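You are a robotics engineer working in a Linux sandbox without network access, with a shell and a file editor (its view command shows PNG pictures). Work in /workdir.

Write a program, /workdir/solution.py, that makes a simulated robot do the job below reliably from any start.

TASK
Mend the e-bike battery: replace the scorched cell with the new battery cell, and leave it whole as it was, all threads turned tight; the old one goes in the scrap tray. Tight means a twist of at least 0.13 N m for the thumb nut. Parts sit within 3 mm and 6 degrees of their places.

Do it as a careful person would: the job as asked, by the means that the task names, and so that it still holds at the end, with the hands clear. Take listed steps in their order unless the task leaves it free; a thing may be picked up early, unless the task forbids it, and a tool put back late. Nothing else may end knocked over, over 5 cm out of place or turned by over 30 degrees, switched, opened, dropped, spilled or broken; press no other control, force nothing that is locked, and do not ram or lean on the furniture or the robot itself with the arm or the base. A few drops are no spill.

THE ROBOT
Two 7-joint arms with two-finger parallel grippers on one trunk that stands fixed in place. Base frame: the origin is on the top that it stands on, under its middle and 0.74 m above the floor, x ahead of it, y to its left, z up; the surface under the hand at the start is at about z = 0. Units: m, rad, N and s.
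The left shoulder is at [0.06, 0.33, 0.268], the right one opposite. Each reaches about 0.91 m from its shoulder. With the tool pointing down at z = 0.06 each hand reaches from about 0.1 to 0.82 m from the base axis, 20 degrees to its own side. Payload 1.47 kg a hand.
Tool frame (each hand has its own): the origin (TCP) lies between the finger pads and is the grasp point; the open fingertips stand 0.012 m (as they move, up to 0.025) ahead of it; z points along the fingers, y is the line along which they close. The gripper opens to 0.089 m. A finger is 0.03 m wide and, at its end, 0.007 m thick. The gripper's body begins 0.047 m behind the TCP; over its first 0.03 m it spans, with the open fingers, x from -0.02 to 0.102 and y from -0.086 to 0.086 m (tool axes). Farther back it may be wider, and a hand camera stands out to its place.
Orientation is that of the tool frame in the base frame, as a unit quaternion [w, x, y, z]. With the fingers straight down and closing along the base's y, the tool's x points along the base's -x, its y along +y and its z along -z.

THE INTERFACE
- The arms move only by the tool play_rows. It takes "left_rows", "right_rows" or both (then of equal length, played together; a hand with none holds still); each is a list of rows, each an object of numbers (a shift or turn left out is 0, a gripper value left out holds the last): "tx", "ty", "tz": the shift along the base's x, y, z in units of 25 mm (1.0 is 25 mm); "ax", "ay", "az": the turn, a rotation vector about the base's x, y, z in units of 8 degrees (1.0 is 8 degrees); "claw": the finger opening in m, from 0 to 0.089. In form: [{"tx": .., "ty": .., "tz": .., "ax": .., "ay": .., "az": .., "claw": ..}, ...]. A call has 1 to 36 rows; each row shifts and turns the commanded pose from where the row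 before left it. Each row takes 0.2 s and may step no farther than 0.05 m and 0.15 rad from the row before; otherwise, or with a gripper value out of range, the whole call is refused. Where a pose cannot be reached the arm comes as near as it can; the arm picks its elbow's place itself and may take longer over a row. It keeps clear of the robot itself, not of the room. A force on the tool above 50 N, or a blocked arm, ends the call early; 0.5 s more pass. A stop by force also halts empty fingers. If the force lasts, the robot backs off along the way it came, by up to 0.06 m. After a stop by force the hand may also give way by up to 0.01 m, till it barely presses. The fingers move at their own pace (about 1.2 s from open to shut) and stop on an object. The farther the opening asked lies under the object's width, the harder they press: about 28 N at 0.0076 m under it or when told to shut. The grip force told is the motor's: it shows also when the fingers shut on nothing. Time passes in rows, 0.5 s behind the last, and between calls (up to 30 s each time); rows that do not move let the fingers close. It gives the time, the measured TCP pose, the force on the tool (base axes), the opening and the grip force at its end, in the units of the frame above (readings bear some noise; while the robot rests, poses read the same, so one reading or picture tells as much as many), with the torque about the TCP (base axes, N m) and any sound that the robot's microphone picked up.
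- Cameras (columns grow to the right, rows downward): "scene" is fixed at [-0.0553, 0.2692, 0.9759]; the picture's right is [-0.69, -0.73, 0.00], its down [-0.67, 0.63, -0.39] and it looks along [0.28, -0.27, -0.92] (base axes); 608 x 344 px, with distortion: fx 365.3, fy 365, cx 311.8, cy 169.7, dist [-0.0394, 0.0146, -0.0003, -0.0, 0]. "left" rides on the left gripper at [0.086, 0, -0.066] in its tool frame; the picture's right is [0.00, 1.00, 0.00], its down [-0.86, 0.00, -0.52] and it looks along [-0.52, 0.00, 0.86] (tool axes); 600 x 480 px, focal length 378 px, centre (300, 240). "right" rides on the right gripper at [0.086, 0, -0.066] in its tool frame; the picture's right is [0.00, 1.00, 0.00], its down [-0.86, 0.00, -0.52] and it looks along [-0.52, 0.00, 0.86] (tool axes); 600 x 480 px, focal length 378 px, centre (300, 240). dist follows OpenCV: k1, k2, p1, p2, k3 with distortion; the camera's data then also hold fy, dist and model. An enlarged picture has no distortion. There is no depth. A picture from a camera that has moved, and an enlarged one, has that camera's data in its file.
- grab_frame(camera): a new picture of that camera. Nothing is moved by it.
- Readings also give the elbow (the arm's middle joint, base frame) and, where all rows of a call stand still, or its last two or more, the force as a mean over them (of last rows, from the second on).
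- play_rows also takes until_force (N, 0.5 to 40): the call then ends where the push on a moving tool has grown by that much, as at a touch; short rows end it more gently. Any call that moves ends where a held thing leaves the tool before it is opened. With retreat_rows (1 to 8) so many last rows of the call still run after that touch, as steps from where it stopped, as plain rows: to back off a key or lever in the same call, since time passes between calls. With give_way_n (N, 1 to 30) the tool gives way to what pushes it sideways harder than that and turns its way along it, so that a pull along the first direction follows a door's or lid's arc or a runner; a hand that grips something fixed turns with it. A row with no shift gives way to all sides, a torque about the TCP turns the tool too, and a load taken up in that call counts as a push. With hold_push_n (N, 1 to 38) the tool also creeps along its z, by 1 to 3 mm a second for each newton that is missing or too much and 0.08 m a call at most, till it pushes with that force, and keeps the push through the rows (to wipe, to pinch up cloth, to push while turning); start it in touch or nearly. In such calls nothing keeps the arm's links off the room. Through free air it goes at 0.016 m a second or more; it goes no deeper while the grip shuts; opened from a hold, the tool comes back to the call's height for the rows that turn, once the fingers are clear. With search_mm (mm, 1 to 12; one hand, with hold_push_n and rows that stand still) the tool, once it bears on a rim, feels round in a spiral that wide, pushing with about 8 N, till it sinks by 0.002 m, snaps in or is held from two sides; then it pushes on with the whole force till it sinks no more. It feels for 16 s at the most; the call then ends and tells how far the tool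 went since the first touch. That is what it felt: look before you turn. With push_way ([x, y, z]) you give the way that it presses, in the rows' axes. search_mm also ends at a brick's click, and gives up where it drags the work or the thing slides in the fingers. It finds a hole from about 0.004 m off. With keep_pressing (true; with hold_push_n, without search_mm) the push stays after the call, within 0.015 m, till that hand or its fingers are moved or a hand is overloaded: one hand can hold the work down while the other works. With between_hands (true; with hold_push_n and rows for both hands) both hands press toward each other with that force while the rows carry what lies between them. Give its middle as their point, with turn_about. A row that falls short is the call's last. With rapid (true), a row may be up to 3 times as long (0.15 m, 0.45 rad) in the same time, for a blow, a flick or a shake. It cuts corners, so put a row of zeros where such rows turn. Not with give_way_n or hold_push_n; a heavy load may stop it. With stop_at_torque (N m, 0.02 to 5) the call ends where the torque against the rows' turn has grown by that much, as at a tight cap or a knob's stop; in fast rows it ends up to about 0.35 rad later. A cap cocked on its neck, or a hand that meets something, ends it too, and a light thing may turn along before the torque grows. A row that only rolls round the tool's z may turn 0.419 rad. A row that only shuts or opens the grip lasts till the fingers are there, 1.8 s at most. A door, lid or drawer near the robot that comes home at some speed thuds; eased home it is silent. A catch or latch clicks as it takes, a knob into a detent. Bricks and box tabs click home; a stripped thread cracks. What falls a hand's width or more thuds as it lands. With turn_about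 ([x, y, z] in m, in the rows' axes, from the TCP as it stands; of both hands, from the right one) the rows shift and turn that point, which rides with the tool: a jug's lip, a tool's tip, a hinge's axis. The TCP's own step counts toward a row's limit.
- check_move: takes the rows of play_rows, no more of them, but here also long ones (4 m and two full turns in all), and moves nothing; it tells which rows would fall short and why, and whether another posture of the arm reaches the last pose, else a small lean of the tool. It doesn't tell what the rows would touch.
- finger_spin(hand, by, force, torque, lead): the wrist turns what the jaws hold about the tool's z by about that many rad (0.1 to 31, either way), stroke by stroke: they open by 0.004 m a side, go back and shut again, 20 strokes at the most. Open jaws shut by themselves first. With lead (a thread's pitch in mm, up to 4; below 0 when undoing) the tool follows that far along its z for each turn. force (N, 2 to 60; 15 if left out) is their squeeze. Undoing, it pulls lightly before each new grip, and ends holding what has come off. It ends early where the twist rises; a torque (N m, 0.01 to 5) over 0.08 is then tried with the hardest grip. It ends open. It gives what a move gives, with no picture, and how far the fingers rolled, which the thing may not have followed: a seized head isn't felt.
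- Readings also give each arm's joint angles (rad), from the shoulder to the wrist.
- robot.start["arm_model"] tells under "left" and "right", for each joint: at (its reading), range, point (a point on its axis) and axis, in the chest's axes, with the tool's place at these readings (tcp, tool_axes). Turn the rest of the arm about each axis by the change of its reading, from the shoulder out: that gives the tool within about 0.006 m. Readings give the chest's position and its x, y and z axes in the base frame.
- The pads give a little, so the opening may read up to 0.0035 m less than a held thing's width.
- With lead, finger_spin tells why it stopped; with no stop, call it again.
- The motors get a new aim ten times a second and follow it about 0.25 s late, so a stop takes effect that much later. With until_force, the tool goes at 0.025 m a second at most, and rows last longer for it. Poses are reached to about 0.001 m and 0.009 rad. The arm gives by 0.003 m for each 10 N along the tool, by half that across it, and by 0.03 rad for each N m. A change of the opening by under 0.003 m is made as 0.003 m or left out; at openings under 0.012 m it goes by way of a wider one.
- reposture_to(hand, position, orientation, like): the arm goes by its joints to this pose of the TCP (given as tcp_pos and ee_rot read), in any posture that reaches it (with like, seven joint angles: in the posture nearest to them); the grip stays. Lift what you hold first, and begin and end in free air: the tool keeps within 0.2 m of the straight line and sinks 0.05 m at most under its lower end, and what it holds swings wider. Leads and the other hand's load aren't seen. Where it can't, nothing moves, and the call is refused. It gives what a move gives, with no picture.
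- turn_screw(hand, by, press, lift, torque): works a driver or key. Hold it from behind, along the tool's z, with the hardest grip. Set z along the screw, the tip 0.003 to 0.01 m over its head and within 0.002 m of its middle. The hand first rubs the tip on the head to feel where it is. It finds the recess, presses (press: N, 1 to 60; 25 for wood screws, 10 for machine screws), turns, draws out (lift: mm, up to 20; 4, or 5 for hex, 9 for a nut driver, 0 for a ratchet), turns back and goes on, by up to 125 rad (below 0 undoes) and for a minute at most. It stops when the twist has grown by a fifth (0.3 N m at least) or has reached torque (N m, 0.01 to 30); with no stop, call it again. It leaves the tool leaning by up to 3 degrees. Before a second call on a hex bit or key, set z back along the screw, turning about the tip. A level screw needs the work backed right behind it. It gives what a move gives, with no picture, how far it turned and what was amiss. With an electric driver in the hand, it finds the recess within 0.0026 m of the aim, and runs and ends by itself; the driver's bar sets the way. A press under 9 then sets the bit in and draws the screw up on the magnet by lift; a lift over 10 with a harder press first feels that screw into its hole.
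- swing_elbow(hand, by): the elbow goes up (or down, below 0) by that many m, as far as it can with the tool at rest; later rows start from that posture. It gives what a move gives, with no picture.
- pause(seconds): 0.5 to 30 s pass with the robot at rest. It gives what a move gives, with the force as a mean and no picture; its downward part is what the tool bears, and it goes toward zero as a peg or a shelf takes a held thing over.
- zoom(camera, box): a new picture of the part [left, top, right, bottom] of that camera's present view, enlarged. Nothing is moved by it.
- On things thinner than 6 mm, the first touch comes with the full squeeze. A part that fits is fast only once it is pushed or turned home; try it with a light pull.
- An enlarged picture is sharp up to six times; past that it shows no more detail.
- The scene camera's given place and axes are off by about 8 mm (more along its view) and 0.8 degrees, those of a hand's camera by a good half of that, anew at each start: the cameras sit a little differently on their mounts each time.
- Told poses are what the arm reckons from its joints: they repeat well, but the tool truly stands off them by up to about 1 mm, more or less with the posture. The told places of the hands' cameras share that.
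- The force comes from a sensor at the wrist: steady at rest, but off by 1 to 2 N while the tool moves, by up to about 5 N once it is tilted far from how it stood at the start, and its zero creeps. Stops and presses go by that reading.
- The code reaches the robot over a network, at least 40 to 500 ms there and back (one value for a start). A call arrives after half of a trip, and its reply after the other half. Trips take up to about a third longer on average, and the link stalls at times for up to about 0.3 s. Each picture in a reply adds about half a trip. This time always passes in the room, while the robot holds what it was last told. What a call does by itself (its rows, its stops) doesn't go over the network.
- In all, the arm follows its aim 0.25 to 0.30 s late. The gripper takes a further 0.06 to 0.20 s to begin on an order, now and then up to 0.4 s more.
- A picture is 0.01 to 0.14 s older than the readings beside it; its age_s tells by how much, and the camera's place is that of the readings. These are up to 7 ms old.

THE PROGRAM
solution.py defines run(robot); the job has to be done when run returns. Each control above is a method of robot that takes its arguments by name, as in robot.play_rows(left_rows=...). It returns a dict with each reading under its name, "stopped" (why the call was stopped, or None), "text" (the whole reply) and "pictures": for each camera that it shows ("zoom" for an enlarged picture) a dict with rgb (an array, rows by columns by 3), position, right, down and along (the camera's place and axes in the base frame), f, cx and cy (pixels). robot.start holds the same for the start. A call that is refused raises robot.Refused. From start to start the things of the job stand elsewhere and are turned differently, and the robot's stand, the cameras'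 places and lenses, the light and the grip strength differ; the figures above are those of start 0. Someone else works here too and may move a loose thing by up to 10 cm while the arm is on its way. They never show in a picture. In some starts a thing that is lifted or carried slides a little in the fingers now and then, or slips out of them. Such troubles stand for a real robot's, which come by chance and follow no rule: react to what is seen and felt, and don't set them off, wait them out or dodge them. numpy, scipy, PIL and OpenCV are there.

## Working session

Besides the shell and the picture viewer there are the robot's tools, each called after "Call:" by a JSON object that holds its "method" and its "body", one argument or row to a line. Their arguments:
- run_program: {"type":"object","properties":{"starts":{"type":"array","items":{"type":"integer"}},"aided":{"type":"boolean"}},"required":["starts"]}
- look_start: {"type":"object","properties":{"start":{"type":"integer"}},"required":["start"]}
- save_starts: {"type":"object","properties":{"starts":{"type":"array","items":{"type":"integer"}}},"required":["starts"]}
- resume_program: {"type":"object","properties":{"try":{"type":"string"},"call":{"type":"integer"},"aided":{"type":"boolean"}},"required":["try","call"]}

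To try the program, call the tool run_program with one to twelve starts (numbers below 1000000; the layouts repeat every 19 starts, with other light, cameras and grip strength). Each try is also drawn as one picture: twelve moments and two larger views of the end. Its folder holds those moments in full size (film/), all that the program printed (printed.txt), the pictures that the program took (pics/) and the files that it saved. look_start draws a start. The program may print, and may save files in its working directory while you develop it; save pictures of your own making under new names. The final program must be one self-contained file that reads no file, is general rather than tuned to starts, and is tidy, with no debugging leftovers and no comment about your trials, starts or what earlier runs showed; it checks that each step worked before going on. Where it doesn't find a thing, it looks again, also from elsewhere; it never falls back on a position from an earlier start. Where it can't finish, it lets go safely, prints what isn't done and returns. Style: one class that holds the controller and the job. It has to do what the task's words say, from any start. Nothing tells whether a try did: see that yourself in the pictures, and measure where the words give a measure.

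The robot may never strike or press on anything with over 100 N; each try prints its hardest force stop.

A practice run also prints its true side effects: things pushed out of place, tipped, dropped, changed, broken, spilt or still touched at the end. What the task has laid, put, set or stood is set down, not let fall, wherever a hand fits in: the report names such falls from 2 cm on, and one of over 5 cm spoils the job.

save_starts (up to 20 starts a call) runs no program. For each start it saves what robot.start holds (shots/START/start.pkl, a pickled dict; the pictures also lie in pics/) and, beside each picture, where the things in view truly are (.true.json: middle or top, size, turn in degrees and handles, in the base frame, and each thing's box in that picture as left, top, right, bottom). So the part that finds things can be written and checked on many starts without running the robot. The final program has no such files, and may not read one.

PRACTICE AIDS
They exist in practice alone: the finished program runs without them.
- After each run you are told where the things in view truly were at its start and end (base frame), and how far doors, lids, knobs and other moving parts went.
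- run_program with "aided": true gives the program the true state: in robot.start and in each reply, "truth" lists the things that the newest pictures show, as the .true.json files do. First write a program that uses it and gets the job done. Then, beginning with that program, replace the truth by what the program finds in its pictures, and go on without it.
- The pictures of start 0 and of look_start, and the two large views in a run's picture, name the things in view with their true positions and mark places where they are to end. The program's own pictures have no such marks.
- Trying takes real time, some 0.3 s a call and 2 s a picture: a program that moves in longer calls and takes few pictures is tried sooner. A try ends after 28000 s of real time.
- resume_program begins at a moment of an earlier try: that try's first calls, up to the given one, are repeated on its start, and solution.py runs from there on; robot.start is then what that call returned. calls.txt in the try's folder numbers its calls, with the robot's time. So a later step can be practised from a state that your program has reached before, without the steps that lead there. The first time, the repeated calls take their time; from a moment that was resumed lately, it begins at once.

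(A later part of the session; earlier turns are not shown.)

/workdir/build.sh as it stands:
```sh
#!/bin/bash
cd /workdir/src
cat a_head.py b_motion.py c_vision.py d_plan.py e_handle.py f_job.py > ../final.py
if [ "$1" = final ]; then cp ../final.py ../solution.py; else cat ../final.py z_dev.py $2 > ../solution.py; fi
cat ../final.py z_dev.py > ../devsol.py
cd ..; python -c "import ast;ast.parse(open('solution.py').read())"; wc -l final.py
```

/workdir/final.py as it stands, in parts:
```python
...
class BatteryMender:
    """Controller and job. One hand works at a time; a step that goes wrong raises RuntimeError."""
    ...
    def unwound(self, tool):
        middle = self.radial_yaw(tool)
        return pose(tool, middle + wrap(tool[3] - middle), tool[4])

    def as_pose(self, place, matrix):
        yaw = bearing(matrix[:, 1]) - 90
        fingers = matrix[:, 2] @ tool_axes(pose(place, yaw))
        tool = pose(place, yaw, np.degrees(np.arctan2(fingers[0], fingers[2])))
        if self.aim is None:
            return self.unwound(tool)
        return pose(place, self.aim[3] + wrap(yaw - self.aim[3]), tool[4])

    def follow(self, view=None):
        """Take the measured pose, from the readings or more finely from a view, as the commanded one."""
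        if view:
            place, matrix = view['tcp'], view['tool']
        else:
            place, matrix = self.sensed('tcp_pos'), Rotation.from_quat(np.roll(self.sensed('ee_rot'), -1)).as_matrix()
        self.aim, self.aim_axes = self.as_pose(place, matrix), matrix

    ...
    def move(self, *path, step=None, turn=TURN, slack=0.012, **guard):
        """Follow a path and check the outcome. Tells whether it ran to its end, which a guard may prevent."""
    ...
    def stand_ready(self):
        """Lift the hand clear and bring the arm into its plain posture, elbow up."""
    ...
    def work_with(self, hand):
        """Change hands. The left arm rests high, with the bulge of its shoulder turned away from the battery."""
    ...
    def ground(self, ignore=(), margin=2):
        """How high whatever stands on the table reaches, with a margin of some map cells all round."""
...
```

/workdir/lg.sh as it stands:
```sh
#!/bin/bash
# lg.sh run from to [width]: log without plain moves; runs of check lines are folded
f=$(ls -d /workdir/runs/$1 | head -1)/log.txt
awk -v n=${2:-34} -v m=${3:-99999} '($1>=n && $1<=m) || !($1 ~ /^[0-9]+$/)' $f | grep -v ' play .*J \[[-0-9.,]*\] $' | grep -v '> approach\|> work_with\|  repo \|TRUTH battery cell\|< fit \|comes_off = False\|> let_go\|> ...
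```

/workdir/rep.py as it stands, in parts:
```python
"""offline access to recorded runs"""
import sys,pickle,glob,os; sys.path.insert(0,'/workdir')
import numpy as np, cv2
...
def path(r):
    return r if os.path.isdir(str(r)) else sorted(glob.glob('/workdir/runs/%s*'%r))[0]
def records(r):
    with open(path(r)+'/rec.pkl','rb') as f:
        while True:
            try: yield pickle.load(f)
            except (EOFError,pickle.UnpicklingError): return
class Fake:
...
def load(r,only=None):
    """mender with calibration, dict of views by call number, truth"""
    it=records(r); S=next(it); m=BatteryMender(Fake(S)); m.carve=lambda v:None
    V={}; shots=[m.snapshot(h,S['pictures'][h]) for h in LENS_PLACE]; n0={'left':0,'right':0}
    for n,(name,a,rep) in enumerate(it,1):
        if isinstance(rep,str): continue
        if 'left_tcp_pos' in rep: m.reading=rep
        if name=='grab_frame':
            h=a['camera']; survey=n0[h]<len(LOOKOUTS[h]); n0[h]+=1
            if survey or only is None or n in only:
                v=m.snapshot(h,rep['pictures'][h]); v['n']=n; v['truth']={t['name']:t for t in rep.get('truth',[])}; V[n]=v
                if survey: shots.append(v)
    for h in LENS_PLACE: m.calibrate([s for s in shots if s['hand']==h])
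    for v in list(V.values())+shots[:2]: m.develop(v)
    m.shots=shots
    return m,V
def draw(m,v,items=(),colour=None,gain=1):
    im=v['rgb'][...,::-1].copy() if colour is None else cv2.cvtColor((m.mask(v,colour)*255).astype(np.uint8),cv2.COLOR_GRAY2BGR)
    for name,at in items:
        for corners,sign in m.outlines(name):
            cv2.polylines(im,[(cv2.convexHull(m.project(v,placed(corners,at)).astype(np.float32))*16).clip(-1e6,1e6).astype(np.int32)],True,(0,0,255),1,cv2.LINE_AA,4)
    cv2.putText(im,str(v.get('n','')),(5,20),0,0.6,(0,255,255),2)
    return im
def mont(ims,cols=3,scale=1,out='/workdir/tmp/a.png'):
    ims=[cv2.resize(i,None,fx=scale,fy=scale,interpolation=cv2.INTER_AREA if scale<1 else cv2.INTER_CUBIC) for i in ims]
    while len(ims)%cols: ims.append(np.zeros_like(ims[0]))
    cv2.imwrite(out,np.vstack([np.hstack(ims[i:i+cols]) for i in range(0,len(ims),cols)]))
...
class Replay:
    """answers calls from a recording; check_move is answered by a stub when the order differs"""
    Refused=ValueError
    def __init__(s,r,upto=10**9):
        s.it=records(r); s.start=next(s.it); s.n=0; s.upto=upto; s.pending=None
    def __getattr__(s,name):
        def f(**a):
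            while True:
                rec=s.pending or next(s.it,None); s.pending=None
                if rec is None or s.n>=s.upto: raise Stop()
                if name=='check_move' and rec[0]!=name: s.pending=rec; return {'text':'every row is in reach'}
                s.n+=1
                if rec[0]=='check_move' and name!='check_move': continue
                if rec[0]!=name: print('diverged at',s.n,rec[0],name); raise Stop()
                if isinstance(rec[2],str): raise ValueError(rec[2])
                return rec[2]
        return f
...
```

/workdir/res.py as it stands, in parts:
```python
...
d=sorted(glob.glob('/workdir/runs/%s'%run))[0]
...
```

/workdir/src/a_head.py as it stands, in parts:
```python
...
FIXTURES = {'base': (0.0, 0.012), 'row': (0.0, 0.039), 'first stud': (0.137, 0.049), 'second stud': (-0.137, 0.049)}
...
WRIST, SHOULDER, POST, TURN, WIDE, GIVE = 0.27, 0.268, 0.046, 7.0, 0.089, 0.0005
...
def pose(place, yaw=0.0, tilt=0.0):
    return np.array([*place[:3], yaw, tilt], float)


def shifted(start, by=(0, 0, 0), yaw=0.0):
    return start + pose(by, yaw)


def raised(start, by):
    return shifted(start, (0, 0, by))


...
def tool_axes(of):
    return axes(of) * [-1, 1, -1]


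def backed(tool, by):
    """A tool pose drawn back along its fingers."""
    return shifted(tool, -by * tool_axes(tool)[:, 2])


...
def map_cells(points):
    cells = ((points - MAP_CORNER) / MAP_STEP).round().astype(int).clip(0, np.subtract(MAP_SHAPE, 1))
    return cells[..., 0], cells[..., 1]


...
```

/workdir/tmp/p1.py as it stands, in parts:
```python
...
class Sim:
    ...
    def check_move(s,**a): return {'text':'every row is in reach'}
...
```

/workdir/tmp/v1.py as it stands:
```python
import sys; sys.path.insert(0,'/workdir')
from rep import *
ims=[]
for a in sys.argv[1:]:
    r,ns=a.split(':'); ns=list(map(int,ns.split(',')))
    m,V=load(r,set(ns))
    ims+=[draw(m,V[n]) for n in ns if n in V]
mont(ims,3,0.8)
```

```bash
cd /workdir && cat > tmp/c1.py <<'EOF'
"""c1.py run from to: poses at which checks failed"""
import sys; sys.path.insert(0,'/workdir')
from rep import *
import re
it=records(sys.argv[1]); S=next(it); m=BatteryMender(Fake(S)); a,b=int(sys.argv[2]),int(sys.argv[3])
for n,(name,arg,rep) in enumerate(it,1):
    if n>b: break
    if isinstance(rep,dict) and 'left_tcp_pos' in rep: m.reading=rep
    if name!='check_move' or n<a: continue
    h='left' if 'left_rows' in arg else 'right'; m.hand=h; m.aim=None; m.follow()
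    p,R=m.aim[:3].copy(),m.aim_axes; P=[]
    for r in arg[h+'_rows']:
        if 'tx' in r:
            p=p+.025*np.array([r['tx'],r['ty'],r['tz']]); R=Rotation.from_rotvec(np.radians(8*np.array([r['ax'],r['ay'],r['az']]))).as_matrix()@R
        m.aim=m.as_pose(p,R); P.append(m.aim)
    t=rep['text']; k=re.search(r'\(row (\d+): (.*?); short by ([\d.]+) m and ([\d.]+) rad; (\w+ \w+)',t)
    f=lambda q:'%.3f %.3f %.3f y%4.0f t%3.0f'%tuple(q)
    low=min(P,key=lambda q:q[2])
    if k: q=P[int(k[1])-1]; print(n,h[0],'goal',f(low),'| bad',f(q),'wr',backed(q,WRIST)[:2].round(2),k[2].replace('the arm would meet ','')[-10:],k[3],k[4],k[5][:2])
    else: print(n,h[0],'goal',f(low),t[:40])
EOF
python tmp/c1.py 032_start199 198 268 | awk 'NR%2==0'; grep -h "approach = .*0.3[01]" runs/02[34]_start9/log.txt | head -3 | cut -c1-200
```

```text
201 r goal 0.155 0.306 0.069 y-158 t-15 | bad 0.164 0.310 0.108 y-158 t-15 wr [0.23 0.34] bot's body 0.005 0.0 an
203 r goal 0.155 0.306 0.069 y-173 t-15 | bad 0.155 0.306 0.069 y-173 t-15 wr [0.22 0.31] bot's body 0.042 0.0 an
205 r goal 0.154 0.303 0.069 y-218 t-15 | bad 0.154 0.303 0.069 y-218 t-15 wr [0.21 0.26] bot's body 0.04 0.0 an
207 r goal 0.154 0.303 0.069 y-233 t-15 | bad 0.160 0.294 0.108 y-233 t-15 wr [0.2  0.24] bot's body 0.005 0.0 an
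209 r goal 0.154 0.300 0.068 y -68 t 30 | bad 0.161 0.281 0.103 y -68 t 30 wr [0.21 0.16] bot's body 0.004 0.0 an
211 r goal 0.158 0.306 0.068 y-173 t-30 | bad 0.158 0.306 0.068 y-173 t-30 wr [0.29 0.32] bot's body 0.03 0.0 an
213 r goal 0.155 0.300 0.068 y-233 t-30 | bad 0.155 0.300 0.068 y-233 t-30 wr [0.24 0.19] bot's body 0.039 0.0 an
215 r goal 0.154 0.300 0.068 y-248 t-30 | bad 0.161 0.281 0.103 y-248 t-30 wr [0.21 0.16] bot's body 0.004 0.0 an
217 r goal 0.153 0.297 0.066 y -83 t 45 | bad 0.156 0.269 0.095 y -83 t 45 wr [0.18 0.08] bot's body 0.008 0.0 an
219 r goal 0.155 0.297 0.066 y -68 t 45 | bad 0.155 0.297 0.066 y -68 t 45 wr [0.23 0.12] bot's body 0.038 0.0 an
221 r goal 0.157 0.298 0.066 y -53 t 45 | bad 0.157 0.298 0.066 y -53 t 45 wr [0.27 0.15] bot's body 0.027 0.0 an
223 r goal 0.158 0.300 0.066 y -38 t 45 | bad 0.158 0.300 0.066 y -38 t 45 wr [0.31 0.18] bot's body 0.019 0.0 an
225 r goal 0.155 0.297 0.066 y-248 t-45 | bad 0.155 0.297 0.066 y-248 t-45 wr [0.23 0.12] bot's body 0.039 0.0 an
227 r goal 0.153 0.297 0.066 y-263 t-45 | bad 0.156 0.269 0.095 y-263 t-45 wr [0.18 0.08] bot's body 0.006 0.0 an
232 l goal 0.156 0.310 0.068 y-315 t 30 | bad 0.170 0.324 0.103 y-315 t 30 wr [0.27 0.42] bot's body 0.007 0.0 an
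234 l goal 0.153 0.300 0.068 y -75 t 30 | bad 0.158 0.280 0.103 y -75 t 30 wr [0.19 0.15] bot's body 0.02 0.0 an
236 l goal 0.158 0.305 0.068 y-180 t-30 | bad 0.158 0.305 0.068 y-180 t-30 wr [0.29 0.31] bot's body 0.025 0.0 an
238 l goal 0.157 0.307 0.068 y-165 t-30 | bad 0.157 0.307 0.068 y-165 t-30 wr [0.29 0.34] bot's body 0.039 0.0 an
240 l goal 0.155 0.300 0.068 y-240 t-30 | bad 0.155 0.300 0.068 y-240 t-30 wr [0.22 0.18] bot's body 0.04 0.0 an
242 l goal 0.157 0.308 0.068 y-150 t-30 | bad 0.174 0.318 0.103 y-150 t-30 wr [0.29 0.39] bot's body 0.004 0.0 an
244 l goal 0.153 0.300 0.068 y-255 t-30 | bad 0.158 0.280 0.103 y-255 t-30 wr [0.19 0.15] bot's body 0.006 0.0 an
246 l goal 0.156 0.313 0.066 y-300 t 45 | bad 0.170 0.337 0.095 y-300 t 45 wr [0.27 0.5 ] bot's body 0.015 0.0 an
248 l goal 0.152 0.297 0.066 y -90 t 45 | bad 0.152 0.269 0.095 y -90 t 45 wr [0.15 0.08] bot's body 0.011 0.0 an
250 l goal 0.158 0.311 0.066 y-315 t 45 | bad 0.178 0.331 0.095 y-315 t 45 wr [0.31 0.47] bot's body 0.006 0.0 an
252 l goal 0.154 0.297 0.066 y -75 t 45 | bad 0.161 0.270 0.095 y -75 t 45 wr [0.21 0.09] bot's body 0.004 0.0 an
254 l goal 0.159 0.310 0.066 y-330 t 45 | bad 0.159 0.310 0.066 y-330 t 45 wr [0.32 0.41] bot's body 0.039 0.0 an
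256 l goal 0.156 0.298 0.066 y -60 t 45 | bad 0.156 0.298 0.066 y -60 t 45 wr [0.25 0.13] bot's body 0.034 0.0 an
258 l goal 0.160 0.308 0.066 y-345 t 45 | bad 0.160 0.308 0.066 y-345 t 45 wr [0.34 0.36] bot's body 0.027 0.0 an
260 l goal 0.158 0.299 0.066 y -45 t 45 | bad 0.158 0.299 0.066 y -45 t 45 wr [0.29 0.16] bot's body 0.024 0.0 an
262 l goal 0.160 0.305 0.066 y-360 t 45 | bad 0.160 0.305 0.066 y-360 t 45 wr [0.35 0.31] bot's body 0.019 0.0 an
264 l goal 0.160 0.305 0.066 y-180 t-45 | bad 0.160 0.305 0.066 y-180 t-45 wr [0.35 0.31] bot's body 0.019 0.0 an
266 l goal 0.154 0.297 0.066 y-255 t-45 | bad 0.161 0.270 0.095 y-255 t-45 wr [0.21 0.09] bot's body 0.004 0.0 an
268 l goal 0.152 0.297 0.066 y-270 t-45 | bad 0.152 0.269 0.095 y-270 t-45 wr [0.15 0.08] bot's body 0.011 0.0 an
```

```bash
cd /workdir && ls -d runs/*_start9 runs/*_start11 runs/*_start12 runs/*_start0 runs/*_start6 runs/*_start13| tr '\n' ' '; for r in runs/02[345]_start9 runs/02[345]_start11 runs/02[345]_start12 runs/032_start201; do echo "== $r"; awk '/> fit_new_cell/{f=1} f' $r/log.txt | grep "< approach = \[\[\|RAISED\|> pick\|> put_aside" | sed 's/  */ /g; s/\[ /[/g; s/ \]/]/g' | cut -c1-200 | head -5; done; python tmp/v1.py 032_start199:15,16,17,18,19,20 2>&1 | tail -1; grep -n grab runs/032_start199/calls.txt | head -20
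```

```text
runs/003_start0 runs/004_start0 runs/005_start13 runs/005_start6 runs/016_start0 runs/016_start11 runs/016_start13 runs/016_start6 runs/016_start9 runs/017_start11 runs/017_start9 runs/018_start11 runs/018_start9 runs/023_start0 runs/023_start6 runs/024_start0 runs/024_start11 runs/024_start12 runs/024_start13 runs/024_start6 runs/024_start9 runs/025_start0 runs/025_start11 runs/025_start13 runs/025_start6 runs/026_start11 == runs/024_start9
== runs/024_start11
== runs/025_start11
== runs/024_start12
== runs/032_start201
 200 426.0 > pick new cell ~ None
 235 443.4 > pick new cell ~ None
 253 445.2 > pick new cell ~ None
 276 461.1 > pick new cell ~ None
 307 475.4 < approach = [[0.0539 0.177 0.1266 -72.3004 45.], [0.0453 0.2039 0.0983 -72.3004 45.], [0.0367 0.2309 0.07 -72.3004 45.], [0.0474 0.1972 0.1274 -72.3004 45.]] (1.6s)
6:6 10.4 s grab_frame
8:8 12.7 s grab_frame
10:10 14.9 s grab_frame
12:12 16.8 s grab_frame
14:14 19.1 s grab_frame
20:20 27.4 s grab_frame
22:22 30.0 s grab_frame
24:24 32.1 s grab_frame
26:26 34.8 s grab_frame
28:28 36.7 s grab_frame
30:30 39.2 s grab_frame
32:32 40.9 s grab_frame
36:36 59.9 s grab_frame
38:38 62.2 s grab_frame
42:42 68.1 s grab_frame
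44:44 69.3 s grab_frame
52:52 85.9 s grab_frame
56:56 92.4 s grab_frame
60:60 97.0 s grab_frame
64:64 101.5 s grab_frame
```

```bash
cd /workdir && python - <<'EOF'
import cv2,glob
import numpy as np
fs=sorted(glob.glob('runs/032_start199/film/*'))
print(fs[:14])
a=cv2.imread(fs[6]); print(a.shape)
import sys; sys.path.insert(0,'.')
from rep import *
m,V=load('032_start199',{6,8,10,12,14,28,30})
ims=[draw(m,V[n]) for n in (6,8,12,14,28)]+[cv2.resize(a,(600,480))]
mont(ims,3,.8)
EOF
```

```text
['runs/032_start199/film/00_0s.png', 'runs/032_start199/film/01_27s.png', 'runs/032_start199/film/02_62s.png', 'runs/032_start199/film/03_92s.png', 'runs/032_start199/film/04_132s.png', 'runs/032_start199/film/05_179s.png', 'runs/032_start199/film/06_228s.png', 'runs/032_start199/film/07_294s.png', 'runs/032_start199/film/08_365s.png', 'runs/032_start199/film/09_450s.png', 'runs/032_start199/film/10_552s.png', 'runs/032_start199/film/11_673s.png']
(400, 640, 3)
```

View /workdir/tmp/a.png

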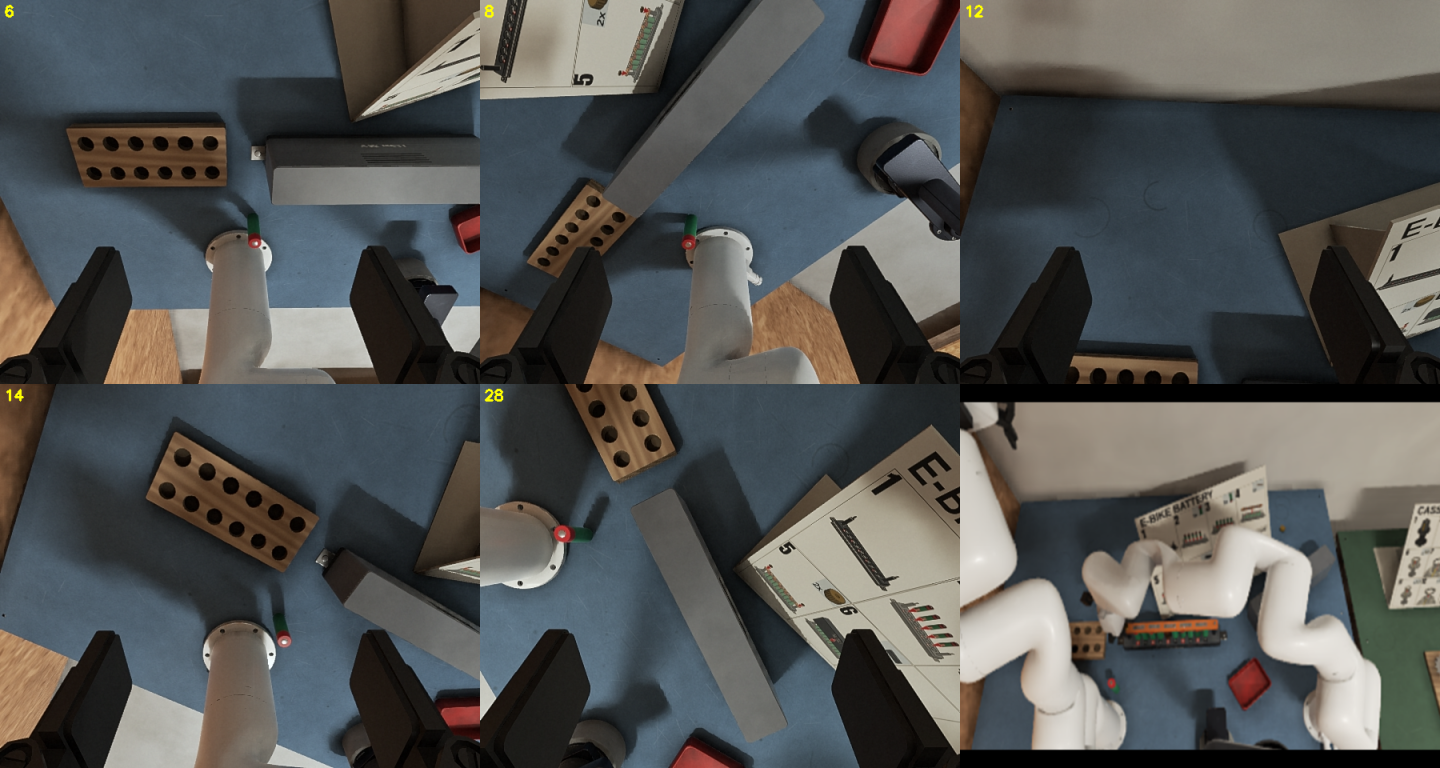

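```bash
cd /workdir && cat > tmp/b1.py <<'EOF'
import re
out = open('probe.txt', 'w')
def probe(path):
    rows = next(rows for rows in (m.rows(path, 0.05 * k, 20 * k) for k in range(1, 20)) if len(rows) <= 36)
    t = m.robot.check_move(**{m.hand + '_rows': rows})['text']
    k = re.search(r'\(row (\d+): (.*?); short by ([\d.]+) m and ([\d.]+) rad; (\w+ \w+)', t)
    return ('%s%d/%d:%s:%s' % (k[2].replace('the arm would meet ', '')[-4:], int(k[1]), len(rows), k[3][2:], k[5][:1]) if k else 'ok'), t
m.stand_ready(); m.move(0.042)
post = m.posts['left']
for ang in (-15, -60, 20):
    u = np.array([np.cos(np.radians(ang)), np.sin(np.radians(ang))])
    for tilt in (0, 45):
        for z in (0.03, 0.07, 0.11):
            res = []
            for r in (0.08, 0.09, 0.1, 0.11, 0.12, 0.13, 0.14, 0.16):
                g = pose((*(post + r * u), z), ang - (0 if tilt else 180), tilt)
                far = shifted(g, (*(0.12 * u), 0.0))
                s, t = probe([pose(raised(far, 0.2), g[3], 0), far, g])
                res.append(s)
            print(ang, tilt, z, *res, file=out, flush=True)
print(t, file=out)
EOF
python res.py 032_start199 198 tmp/b1.py
```

```text
1256 final.py
state at call 198 step 7
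```

Call:
{"method": "resume_program", "body": {
  "try": "032_start199",
  "call": 198
}}

```text
start 199: the program ran to its end; ended at 461 s after 146 calls; force stops 0; side effects: none; picture: runs/033_start199/film.png
truly, at the start (base frame, m): battery cell middle [0.149, 0.305, 0.035], turned 153.0 degrees; battery cover middle [0.275, 0.13, 0.06], turned -90.0 degrees; pack scrap top [0.143, -0.111, 0.004], turned -57.0 degrees; cell block middle [0.275, 0.46, 0.011], turned -90.0 degrees; battery leaflet middle [0.485, 0.001, 0.133], turned -70.0 degrees
truly, at the end (base frame, m):
```

```bash
cd /workdir && cat runs/033*/probe.txt
```

```text
-15 0 0.03 body19/20:009:n body20/20:037:n body20/20:027:n body20/20:017:n body20/20:007:n ok ok ok
-15 0 0.07 body19/20:007:n body20/20:037:n body20/20:027:n body20/20:017:n body20/20:007:n ok ok ok
-15 0 0.11  arm20/20:04:n  arm20/20:03:n  arm20/20:021:n  arm20/20:01:n ok ok ok ok
-15 45 0.03 body20/20:021:n body20/20:01:n ok ok ok ok ok ok
-15 45 0.07 body20/20:03:n body20/20:019:n body20/20:01:n ok ok ok ok ok
-15 45 0.11 body20/20:019:n body20/20:007:n ok ok ok ok ok ok
-60 0 0.03  arm18/18:04:n  arm18/18:03:n  arm18/18:02:n  arm18/18:01:n ok ok ok ok
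-60 0 0.07  arm17/18:005:n  arm18/18:035:n  arm18/18:03:n  arm18/18:016:n  arm18/18:005:n ok ok ok
-60 0 0.11  arm17/18:005:n  arm18/18:035:n  arm18/18:029:n  arm18/18:016:n  arm17/17:005:n ok ok ok
-60 45 0.03 body18/18:015:n body18/18:005:n ok ok ok ok ok ok
-60 45 0.07 body18/18:024:n body18/18:014:n ok ok ok ok ok ok
-60 45 0.11 body18/18:011:n ok ok ok ok ok ok ok
20 0 0.03 ched14/22:025:n ched15/23:035:n ched15/23:041:n ched15/23:048:n ched14/23:008:n ched14/23:016:a ched14/23:023:a ched14/23:037:n
20 0 0.07 ched14/22:042:n ched14/22:049:n ched13/22:006:n ched13/22:012:n ched14/23:025:n ched14/23:033:a ched14/23:041:a ched13/23:005:n
20 0 0.11 ched13/22:012:n ched13/22:018:n ched13/22:026:n ched13/22:032:n ched13/22:038:n ched13/22:046:a ched13/23:012:n ched13/23:025:n
20 45 0.03 ched14/22:025:n ched15/23:035:n ched15/23:042:n ched15/23:048:n ched14/23:008:n ched14/23:017:n ched14/23:023:n ched14/23:037:n
20 45 0.07 ched14/22:043:n ched14/22:049:n ched13/22:007:n ched13/22:013:n ched14/23:025:n ched14/23:034:n ched14/23:041:n ched13/23:005:n
20 45 0.11 ched13/22:013:n ched13/22:019:n ched13/22:026:n ched13/22:033:n ched13/22:038:n ched13/22:046:n ched13/23:013:n ched13/23:025:n
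right hand would fall short: row 13, 14, 15, 16, 17, 18, 19, 20, 21, 22, 23 (row 13: the arm is stretched; short by 0.025 m and 0.105 rad; no clear posture reaches the last pose from here)
```

```bash
cd /workdir && cat > tmp/b1.py <<'EOF'
import re
out = open('probe.txt', 'w')
def probe(path):
    rows = m.rows(path[:-1], 0.08, 30)
    a, b = m.aim, m.aim_axes
    m.aim, m.aim_axes = path[-2], tool_axes(path[-2]); rows += m.rows(path[-1:], 0.1, 30); m.aim, m.aim_axes = a, b
    t = m.robot.check_move(**{m.hand + '_rows': rows})['text']
    k = re.search(r'\(row (\d+): (.*?); short by ([\d.]+) m and ([\d.]+) rad; (\w+ \w+)', t)
    if not k: return ' <80'
    return '%3d%s' % (80 + 1000 * float(k[3]), k[2][-4].replace(' ', 'a')) if int(k[1]) == len(rows) else ' --' + k[2][-4]
for hand, ang in (('right', -45), ('left', 0)):
    m.work_with(hand); m.stand_ready()
    for w in (0.042, 0.028):
        m.move(w)
        post = m.posts['left']
        u = np.array([np.cos(np.radians(ang)), np.sin(np.radians(ang))])
        for tilt in (15, 30, 45, 60, 75, 90, -15, -30, -45, -60) if w > 0.04 else (45, 60):
            res = []
            for z in (0.02, 0.035, 0.05, 0.065, 0.08, 0.095):
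                g = pose((*(post + 0.08 * u), z), ang - (180 if tilt < 0 else 0) - (360 if hand == 'left' and tilt > 0 else 0) * 0, tilt)
                g = m.unwound(g)
                far = shifted(g, (*(0.2 * u), 0.0))
                res.append(probe([pose(raised(far, 0.15), g[3], tilt / 2), far, shifted(g, (*(0.05 * u), 0.0)), g]))
            print(hand, w, '%3d' % tilt, *res, file=out, flush=True)
EOF
python res.py 032_start199 198 tmp/b1.py
```

```text
1256 final.py
state at call 198 step 7
```

Call:
{"method": "resume_program", "body": {
  "try": "032_start199",
  "call": 198
}}

```text
start 199: the program ran to its end; ended at 470 s after 152 calls; force stops 0; side effects: none; picture: runs/034_start199/film.png
truly, at the start (base frame, m): battery cell middle [0.149, 0.305, 0.035], turned 153.0 degrees; battery cover middle [0.275, 0.13, 0.06], turned -90.0 degrees; pack scrap top [0.143, -0.111, 0.004], turned -57.0 degrees; cell block middle [0.275, 0.46, 0.011], turned -90.0 degrees; battery leaflet middle [0.485, 0.001, 0.133], turned -70.0 degrees
truly, at the end (base frame, m):
```

```bash
cd /workdir && cat runs/034*/probe.txt; python - <<'EOF'
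import sys; sys.path.insert(0,'/workdir')
from rep import *
for r in ('032_start199','032_start202','032_start197','025_start0'):
    S=next(records(r)); print(r,[np.round(S['arm_model'][h]['point'][0],4) for h in ('left','right')], S['chest position'])
for k,v in S['arm_model']['left'].items(): print(k,v)
EOF
```

```text
right 0.042  15  --b  --b  --b  --b  --   -- 
right 0.042  30 119b 119b 118b 120a 119a 119a
right 0.042  45  89b 103b 106b 106b 106b 106b
right 0.042  60  88b 108b 108b 108b 108b 104b
right 0.042  75  94b 106b 106b 106b 106b 103b
right 0.042  90 104b 104b 104b 104b 104b 104b
right 0.042 -15 100b 100b 100b 100b 100a 101a
right 0.042 -30  89b  98b 104b 104b 104b 104b
right 0.042 -45  88b 103b 106b 106b 106b 106b
right 0.042 -60  88b 108b 108b 108b 108b 104b
right 0.028  45  89b 104b 109b 109b 109b 109b
right 0.028  60  89b 109b 109b 109b 109b 105b
left 0.042  15  --b  --b  --b  --b  --b  --b
left 0.042  30 125b 125b 125b 119b 119b 119b
left 0.042  45  95b 105b 108b 108b 108b 108b
left 0.042  60  91b 110b 110b 110b 110b 105b
left 0.042  75  99b 108b 108b 108b 108b 105b
left 0.042  90 105b 105b 105b 105b 105b 105b
left 0.042 -15 116b 105d 105b 105b 102b 102b
left 0.042 -30  91b 100b 107b 107b 107b 107b
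left 0.042 -45  91b 105b 110b 110b 110b 108b
left 0.042 -60  91b 110b 110b 110b 110b 105b
left 0.028  45  95b 107b 111b 111b 111b 111b
left 0.028  60  92b 113b 113b 113b 113b 108b
032_start199 [array([0.06, 0.33, 0.  ]), array([ 0.06, -0.33,  0.  ])] [0.0001, -0.0003, 0.2682]
032_start202 [array([0.06, 0.33, 0.  ]), array([ 0.06, -0.33,  0.  ])] [0.0001, -0.0, 0.2681]
032_start197 [array([0.06, 0.33, 0.  ]), array([ 0.06, -0.33,  0.  ])] [-0.0001, -0.0, 0.2681]
025_start0 [array([0.06, 0.33, 0.  ]), array([ 0.06, -0.33,  0.  ])] [0.0, -0.0001, 0.2679]
at [1.29905, -0.79098, -0.74648, 2.23437, -0.5037, 1.54881, -2.40663]
range [[-3.05433, 3.05433], [-2.02458, 2.05949], [-3.05433, 3.05433], [-0.05236, 3.15905], [-3.05433, 3.05433], [-1.65806, 3.10669], [-3.05433, 3.05433]]
point [[0.06, 0.33, 0.0], [0.06, 0.33, 0.0], [0.0041, 0.5307, 0.2061], [0.0457, 0.5141, 0.2335], [0.326, 0.3115, 0.2938], [0.326, 0.3115, 0.2938], [0.3824, 0.2605, 0.1968]]
axis [[0.0, 0.0, -1.0], [0.9633, 0.2685, 0.0], [0.1909, -0.6849, -0.7032], [0.5789, 0.657, -0.4828], [-0.7421, 0.67, 0.0219], [0.6701, 0.7422, -0.0003], [0.0001, 0.0002, 1.0]]
slides [False, False, False, False, False, False, False]
tcp [0.3824, 0.2605, 0.047]
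tool_axes [[-1.0, -0.0005, 0.0001], [-0.0005, 1.0, -0.0002], [-0.0001, -0.0002, -1.0]]
```

```bash
cd /workdir && ./lg.sh 032_start201 405 430 260; echo; ./lg.sh 032_start200 215 252 230; echo; ./lg.sh 032_start198 84 140 200;  ./lg.sh 032_start198 278 286 200
```

```text
 417 699.5 play 6 {'stop_at_torque': 0.1} aim [0.1748 0.267 0.1145 -265.8821 0.] at [0.1754, 0.2673, 0.1147] w 0.0196 g 28.6 F [0.0, 1.3, 0.2] J [-1.2,-0.7,2.4,1.5,0.6,1.1,0.8] !! stopped in row 3: torque
 419 710.9 play 36 {'stop_at_torque': 0.24} aim [0.1748 0.267 0.1145 -205.8821 0.] at [0.1745, 0.2671, 0.1145] w 0.02 g 28.5 F [0.3, 0.1, 0.4] J [-1.1,-0.8,2.3,1.5,0.6,1.1,1.0] !! stopped in row 23: torque
 421 713.2 play 1 aim [0.1745 0.2671 0.1445 -181.2605 -0.1146] at [0.1742, 0.2668, 0.1317] w 0.04 g 0.0 F [0.3, 0.4, 0.2] J [-1.1,-0.7,2.3,1.5,0.6,1.2,1.0] !! right hand out of reach, approached as far as the arm can: row 1 (row 1: the arm would meet the other
 422 714.4 paus 0 {'seconds': 0.5} aim [0.1745 0.2671 0.1445 -181.2605 -0.1146] at [0.1743, 0.2668, 0.1317] w 0.04 g 0.1 F [0.0, 0.4, 0.0] J [-1.1,-0.7,2.3,1.5,0.6,1.2,1.0] 
 422 714.4 < screw_on RAISED the right arm fell short
 422 714.4 < put_on RAISED the right arm fell short
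 422 714.4 > recover
 424 716.7 play 1 aim [0.1744 0.2668 0.16 -180.4584 -0.1146] at [0.1743, 0.2668, 0.1316] w 0.05 g 0.2 F [0.2, 0.6, 0.1] J [-1.1,-0.7,2.3,1.5,0.6,1.2,1.0] !! right hand out of reach, approached as far as the arm can: row 1 (row 1: the arm would meet the other a
 425 717.9 paus 0 {'seconds': 0.5} aim [0.1744 0.2668 0.16 -180.4584 -0.1146] at [0.1743, 0.2668, 0.1316] w 0.05 g 0.1 F [0.2, 0.4, 0.1] J [-1.1,-0.7,2.3,1.5,0.6,1.2,1.0] 
 425 717.9 > put_on second nut
 425 717.9 > pick second nut
 426 717.9 check: right row 1: the arm would meet the other arm; short by 0.007 m and 0.0 rad; another posture of the arm reaches the last pose)
   ...2 checks
 428 719.7 play 6 aim [0.1743 0.2668 0.36 -180.4584 -0.1146] at [0.1743, 0.2668, 0.1316] w 0.05 g 0.1 F [0.0, 0.3, -0.1] J [-1.1,-0.7,2.3,1.5,0.6,1.2,1.0] !! right hand out of reach, approached as far as the arm can: row 1 (row 1: the arm would meet the other 
 429 720.9 paus 0 {'seconds': 0.5} aim [0.1743 0.2668 0.36 -180.4584 -0.1146] at [0.1743, 0.2668, 0.1316] w 0.05 g 0.0 F [0.1, 0.3, 0.1] J [-1.1,-0.7,2.3,1.5,0.6,1.2,1.0] 
 429 720.9 < pick RAISED the right arm fell short
 429 720.9 < put_on RAISED the right arm fell short
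 429 720.9 > recover

 215 435.6 < inspect_row = [<view 215>, ~] 
 215 435.6 < sunk <view 215> [0.2754 0.0417 0.043 -90.0934 0.] = 0.0035 
 215 435.6 < cell_in_seat = [0.2754 0.0417 0.0395 -90.0934 0.] 
 215 435.6 > put_on bar
 215 435.6 > pick bar
 217 442.6 < approach = [[0.38 -0.33 0.36 -180. 0.]] 
 221 452.1 < approach = [[0.6018 -0.4756 0.1374 -105.0476 0.], [0.6303 -0.3694 0.1374 -105.0476 0.], [0.6303 -0.3694 0.0274 -105.0476 0.], [0.6303 -0.3694 0.0494 -105.0476 0.]] 
 222 452.1 < spot bar [<view 222>] [0.6303 -0.3694 0.0043 -105.0476 0.] 0.14 = [0.63 -0.3696 0.0043 -105.0371 0.] 
 227 460.8 < pick RAISED the fingers missed the bar
 227 460.8 < put_on RAISED the fingers missed the bar
 227 460.8 > recover
 229 463.5 > put_on bar
 229 463.5 > pick bar
 232 466.8 < approach = [[0.6015 -0.4759 0.1374 -105.0371 0.], [0.63 -0.3696 0.1374 -105.0371 0.], [0.63 -0.3696 0.0274 -105.0371 0.], [0.63 -0.3696 0.0494 -105.0371 0.]] 
 233 466.8 TRUTH contact rail [0.556, -0.417, 0.005] -105.0 0
 233 466.8 < spot bar [<view 233>] [0.63 -0.3696 0.0043 -105.0371 0.] 0.14 = None (0.7s)
 235 472.0 < approach = [[0.4 -0.42 0.36 -194.8265 15.]] 
 236 472.0 TRUTH thumb nut [0.13, 0.021, 0.007] -10.0 0
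 236 472.0 TRUTH thumb nut [0.109, 0.1, 0.007] 45.0 0
 236 472.0 < spot bar [<view 236>] [0.63 -0.3696 0.0043 -105.0371 0.] 0.3 0.4 = [0.5588 -0.4169 0.0043 -104.9004 0.] (0.9s)
 238 477.3 < approach = [[0.546 -0.4653 0.1875 -104.9004 0.], [0.5588 -0.4169 0.1374 -104.9004 0.], [0.5588 -0.4169 0.0274 -104.9004 0.], [0.5588 -0.4169 0.0494 -104.9004 0.]] 
 239 477.3 < spot bar [<view 239>] [0.5588 -0.4169 0.0043 -104.9004 0.] 0.14 = [0.5561 -0.4153 0.0043 -104.9128 0.] (1.1s)
 246 487.3 > seat [[[0.2737 0.0298 0.1414 -89.9337 0.5644], [0.2737 0.0298 0.1052 -89.9337 0.5644]]] 0.003
 247 487.3 check: right row 5: the arm is stretched; short by 0.036 m and 0.0 rad; another posture of the arm reaches the last pose)
   ...2 checks
 248 487.3 < put_on RAISED there is no way to the seat of the bar
 248 487.3 > recover
 248 487.3 > put_aside
 248 487.3 > put ~
 249 487.3 check: right row 5: the arm is stretched; short by 0.036 m and 0.0 rad; another posture of the arm reaches the last pose)
   ...4 checks

 86 181.2 < comes_off = True 
 87 182.6 > put_aside
 87 182.6 > put ~
 89 190.0 < approach = [[0.42 -0.29 0.0475 -179.796 0.], [0.42 -0.29 0.0275 -179.796 0.], [0.42 -0.29 0.1075 -179.796 0.], [0.42 -0.29 0.0275 -179.796 0.]] 
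 90 191.6 play 10 {'until_force': 3.0} aim [0.42 -0.29 0.0095 -179.796 0.] at [0.4202, -0.2881, 0.0373] w 0.0 g 22.1 F [-0.7, 0.1, 1.9] J [-0.1,0.1,0.2,2.6,-0.0,0.5,0.1] !! stopped in row 5: touch
 90 191.6 < touch_down RAISED the first nut slipped out of the fingers
 90 191.6 < put RAISED the first nut slipped out of the fingers
 90 191.6 < put_aside RAISED the first nut slipped out of the fingers
 90 191.6 < take_off RAISED the first nut slipped out of the fingers
 90 191.6 > recover
 93 194.0 TRUTH thumb nut [0.42, -0.26, 0.007] -63.0 0
 93 194.0 TRUTH battery cover [0.14, 0.062, 0.046] -90.0 0
 93 194.0 < spot first nut [<view 93>] [0.4202 -0.2881 0.0158 -179.5416 0.0009] 0.3 = [0.4208 -0.2606 0.006 -180. 0.] 
 93 194.0 > take_off first nut
 93 194.0 > take_off second nut
 93 194.0 > unscrew second nut
 97 204.5 < approach = [[0.2743 0.2158 0.1445 -21.4344 0.], [0.2743 0.2158 0.1145 -21.4344 0.], [0.2743 0.2158 0.1145 -201.4344 0.], [0.2743 0.2158 0.1445 -201.4344 0.]] 
 106 212.9 TRUTH contact rail [0.275, 0.08, 0.083] -90.0 0
 106 212.9 TRUTH thumb nut [0.275, 0.217, 0.094] -90.0 0
 125 298.3 < comes_off = True 
 126 299.7 > put_aside
 126 299.7 > put ~
 129 311.9 play 15 aim [0.39 -0.42 0.0475 -194.796 0.] at [0.39, -0.4207, 0.0475] w 0.0 g 14.8 F [-0.4, -0.3, -0.3] J [-1.2,-0.1,0.9,2.7,0.1,0.5,-0.1] !! stopped in row 15: the held thing left the too
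 129 311.9 < approach RAISED the second nut slipped out of the fingers
 129 311.9 < put RAISED the second nut slipped out of the fingers
 129 311.9 < put_aside RAISED the second nut slipped out of the fingers
 129 311.9 < take_off RAISED the second nut slipped out of the fingers
 129 311.9 > recover
 132 314.5 TRUTH thumb nut [0.39, -0.421, 0.007] -89.0 0
 132 314.5 TRUTH thumb nut [0.42, -0.26, 0.007] -63.0 0
 132 314.5 < spot second nut [<view 132>] [0.39 -0.4207 0.026 -194.8184 0.0148] 0.3 = [0.3909 -0.4214 0.006 -180. 0.] 
 132 314.5 > take_off second nut
 132 314.5 > take_off bar
 132 314.5 > pick bar
 134 317.4 < approach = [[0.38 -0.33 0.36 -180. 0.]] 
 138 324.6 < approach = [[0.2752 -0.0312 0.2155 -89.796 0.], [0.2748 0.0788 0.2155 -89.796 0.], [0.2748 0.0788 0.1055 -89.796 0.], [0.2748 0.0788 0.1275 -89.796 0.]] 
 139 324.6 TRUTH thumb nut [0.39, -0.421, 0.007] -89.0 0
 139 324.6 < spot bar [<view 139>] [0.2748 0.0788 0.0823 -89.796 0.] 0.14 = [0.2745 0.0796 0.0823 -89.9623 0.] 
 279 619.9 play 36 {'stop_at_torque': 0.24} aim [0.2747 0.2169 0.1145 -81.4322 0.] at [0.2748, 0.2173, 0.1148] w 0.0199 g 27.9 F [-0.3, -0.7, -0.1] J [0.9,0.5,0.4,1.7,-0.2,1.0,-0.7] !! stopped in row 
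 281 622.0 > put_on first nut
 281 622.0 > pick first nut
 282 622.8 < pick = False 
 282 622.8 < put_on RAISED there is no way to the first nut
 282 622.8 > recover
 284 624.7 > put_on first nut
 284 624.7 > pick first nut
 285 625.9 < pick = False 
 285 625.9 < put_on RAISED there is no way to the first nut
 285 625.9 > recover
```

```bash
cd /workdir && awk '$1>=375 && $1<=398' runs/032_start201/log.txt | grep " play \| repo \|check" | sed 's/  */ /g; s/\[ /[/g; s/ \]/]/g; s/ at .* J / J /; s/{.*}//' | cut -c1-150 | head -30; echo; awk '$1>=236 && $1<=247' runs/032_start200/log.txt | grep " play \| repo " | sed 's/  */ /g; s/\[ /[/g; s/ \]/]/g; s/ at .* J / J /; s/{.*}//' | cut -c1-150; python tmp/c1.py 032_start200 246 250; cat > tmp/st.py <<'EOF'
"""st.py run call: state at a call, map to tmp/a.png"""
import sys; sys.path.insert(0,'/workdir')
from rep import *
def state(run,call):
    st=None
    with open(path(run)+'/states.pkl','rb') as f:
        while True:
            try: s=pickle.load(f)
            except EOFError: break
            if s['calls']<=call: st=s
    return st
def mender(run,call):
    m=BatteryMender(Fake(next(records(run)))); m.__dict__.update(state(run,call)); return m
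if __name__=='__main__':
    ims=[]
    for a in sys.argv[1:]:
        r,c=a.split(':'); m=mender(r,int(c)); print(a,m.calls,{k:v.round(3).tolist() for k,v in m.places.items() if k not in FIXTURES})
        im=cv2.applyColorMap((np.clip(m.ground((),0)/0.3,0,1)**.5*255).astype(np.uint8),cv2.COLORMAP_JET)
        im[map_cells(m.aim[:2])]=255
        ims.append(cv2.resize(im[::-1,::-1],None,fx=2,fy=2,interpolation=cv2.INTER_NEAREST))
    mont(ims,2)
EOF
python tmp/st.py 032_start200:246 032_start198:281
```

```text
 375 582.8 play 9 aim [0.1748 0.267 0.1445 -145.8821 0.] J [-1.0,-0.8,2.1,1.5,0.7,1.2,0.4] 
 377 584.2 play 1 aim [0.1748 0.267 0.1444 -145.8821 0.] J [-1.0,-0.8,2.1,1.5,0.7,1.2,0.4] 
 378 586.4 play 12  aim [0.1748 0.267 0.0965 -145.8821 0.] J [-1.0,-0.8,2.1,1.5,0.7,1.2,0.4] !! stopped in row 7 (right hand): the force on the tool c
 379 587.7 play 7  aim [0.1748 0.267 0.0965 -145.8821 0.] J [-1.0,-0.8,2.1,1.5,0.7,1.2,0.4] !! stopped in row 3 (right hand): the force on the tool ch
 380 590.2 play 5 aim [0.1748 0.267 0.1191 -145.8821 0.] J [-1.0,-0.8,2.1,1.5,0.7,1.2,0.4] 
 381 593.0 play 6  aim [0.1748 0.267 0.1188 -265.8821 0.] J [-1.0,-0.9,2.1,1.5,0.8,1.2,2.4] 
 382 597.7 play 10 aim [0.1748 0.267 0.1188 -145.8821 0.] J [-1.2,-0.7,2.4,1.5,0.5,1.1,0.5] 
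 383 599.6 play 6  aim [0.1748 0.267 0.1186 -265.8821 0.] J [-1.0,-0.9,2.1,1.5,0.8,1.2,2.4] 
 384 603.3 play 10 aim [0.1748 0.267 0.1186 -145.8821 0.] J [-1.2,-0.7,2.4,1.5,0.5,1.1,0.5] 
 385 605.3 play 6  aim [0.1748 0.267 0.1183 -265.8821 0.] J [-1.0,-0.9,2.1,1.5,0.8,1.2,2.4] 
 386 609.2 play 10 aim [0.1748 0.267 0.1183 -145.8821 0.] J [-1.2,-0.7,2.4,1.6,0.5,1.1,0.5] 
 387 611.1 play 6  aim [0.1748 0.267 0.118 -265.8821 0.] J [-1.0,-0.9,2.1,1.5,0.8,1.2,2.4] 
 388 615.0 play 10 aim [0.1748 0.267 0.118 -145.8821 0.] J [-1.2,-0.7,2.4,1.5,0.5,1.1,0.5] 
 389 617.4 play 6  aim [0.1748 0.267 0.1178 -265.8821 0.] J [-1.0,-0.9,2.1,1.5,0.8,1.2,2.4] 
 390 621.1 play 10 aim [0.1748 0.267 0.1178 -145.8821 0.] J [-1.2,-0.7,2.4,1.5,0.5,1.1,0.5] 
 391 623.0 play 6  aim [0.1748 0.267 0.1175 -265.8821 0.] J [-1.0,-0.9,2.1,1.5,0.8,1.2,2.4] 
 392 626.9 play 10 aim [0.1748 0.267 0.1175 -145.8821 0.] J [-1.2,-0.7,2.4,1.5,0.5,1.1,0.5] 
 393 628.8 play 6  aim [0.1748 0.267 0.1172 -265.8821 0.] J [-1.0,-0.9,2.1,1.5,0.8,1.2,2.4] 
 394 633.0 play 10 aim [0.1748 0.267 0.1172 -145.8821 0.] J [-1.2,-0.7,2.4,1.5,0.5,1.1,0.5] 
 395 635.0 play 6  aim [0.1748 0.267 0.117 -265.8821 0.] J [-1.0,-0.9,2.1,1.5,0.8,1.2,2.4] 
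 396 638.9 play 10 aim [0.1748 0.267 0.117 -145.8821 0.] J [-1.2,-0.7,2.4,1.5,0.5,1.1,0.5] 
 397 640.9 play 6  aim [0.1748 0.267 0.1167 -265.8821 0.] J [-1.0,-0.9,2.1,1.5,0.8,1.2,2.4] 
 398 644.5 play 10 aim [0.1748 0.267 0.1167 -145.8821 0.] J [-1.2,-0.7,2.4,1.5,0.5,1.1,0.5] 

 238 477.3 play 17 aim [0.546 -0.4653 0.1875 -104.9004 0.] J [0.0,0.2,-0.3,2.0,0.1,1.0,-1.6] 
 240 479.7 play 2 aim [0.5561 -0.4153 0.1374 -104.9128 0.] J [0.1,0.2,-0.3,2.0,0.1,0.9,-1.5] 
 242 481.1 play 2 aim [0.5561 -0.4153 0.0634 -104.9128 0.] J [0.0,0.4,-0.2,2.1,0.1,0.7,-1.6] 
 243 483.3 play 8  aim [0.5561 -0.4153 0.0274 -104.9128 0.] J [0.1,0.4,-0.2,2.1,0.2,0.6,-1.6] 
 244 484.8 play 1 aim [0.5561 -0.4153 0.0274 -104.9128 0.] J [0.1,0.4,-0.2,2.1,0.2,0.6,-1.6] 
 245 486.4 play 5  aim [0.5561 -0.4153 0.0494 -104.9128 0.] J [0.1,0.4,-0.2,2.1,0.1,0.7,-1.6] 
 246 487.3 play 1 aim [0.5561 -0.4153 0.0494 -104.9128 0.] J [0.1,0.4,-0.2,2.1,0.1,0.7,-1.6] 
247 r goal 0.274 0.029 0.106 y -90 t  0 | bad 0.556 -0.416 0.546 y-105 t -0 wr [ 0.56 -0.41]  stretched 0.036 0.0 an
248 r goal 0.274 0.029 0.106 y -90 t  0 | bad 0.556 -0.416 0.546 y-105 t -0 wr [ 0.56 -0.41]  stretched 0.036 0.0 an
249 r goal 0.630 -0.361 0.028 y-105 t -0 | bad 0.556 -0.416 0.546 y-105 t -0 wr [ 0.56 -0.41]  stretched 0.036 0.0 an
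250 r goal 0.630 -0.361 0.028 y-105 t -0 | bad 0.556 -0.416 0.546 y-105 t -0 wr [ 0.56 -0.41]  stretched 0.036 0.0 an
032_start200:246 246 {'tray': [0.131, -0.099, 0.013, -169.333, 0.0], 'cover': [0.36, -0.338, 0.046, -180.072, 0.0], 'first nut': [0.109, 0.101, 0.006, -180.0, 0.0], 'second nut': [0.13, 0.022, 0.006, -180.0, 0.0], 'old cell': [0.142, -0.095, 0.035, -180.0, 0.0], 'new cell': [0.275, 0.042, 0.04, -90.093, 0.0]}
032_start198:281 281 {'tray': [0.259, -0.263, 0.013, -81.771, 0.0], 'cover': [0.14, 0.061, 0.046, -90.152, 0.0], 'first nut': [0.421, -0.261, 0.006, -180.0, 0.0], 'old cell': [0.255, -0.248, 0.035, -180.0, 0.0], 'new cell': [0.275, 0.092, 0.043, -89.902, 0.0], 'bar': [0.275, 0.081, 0.083, -89.838, 0.0], 'second nut': [0.275, 0.217, 0.093, 0.0, 0.0]}
```

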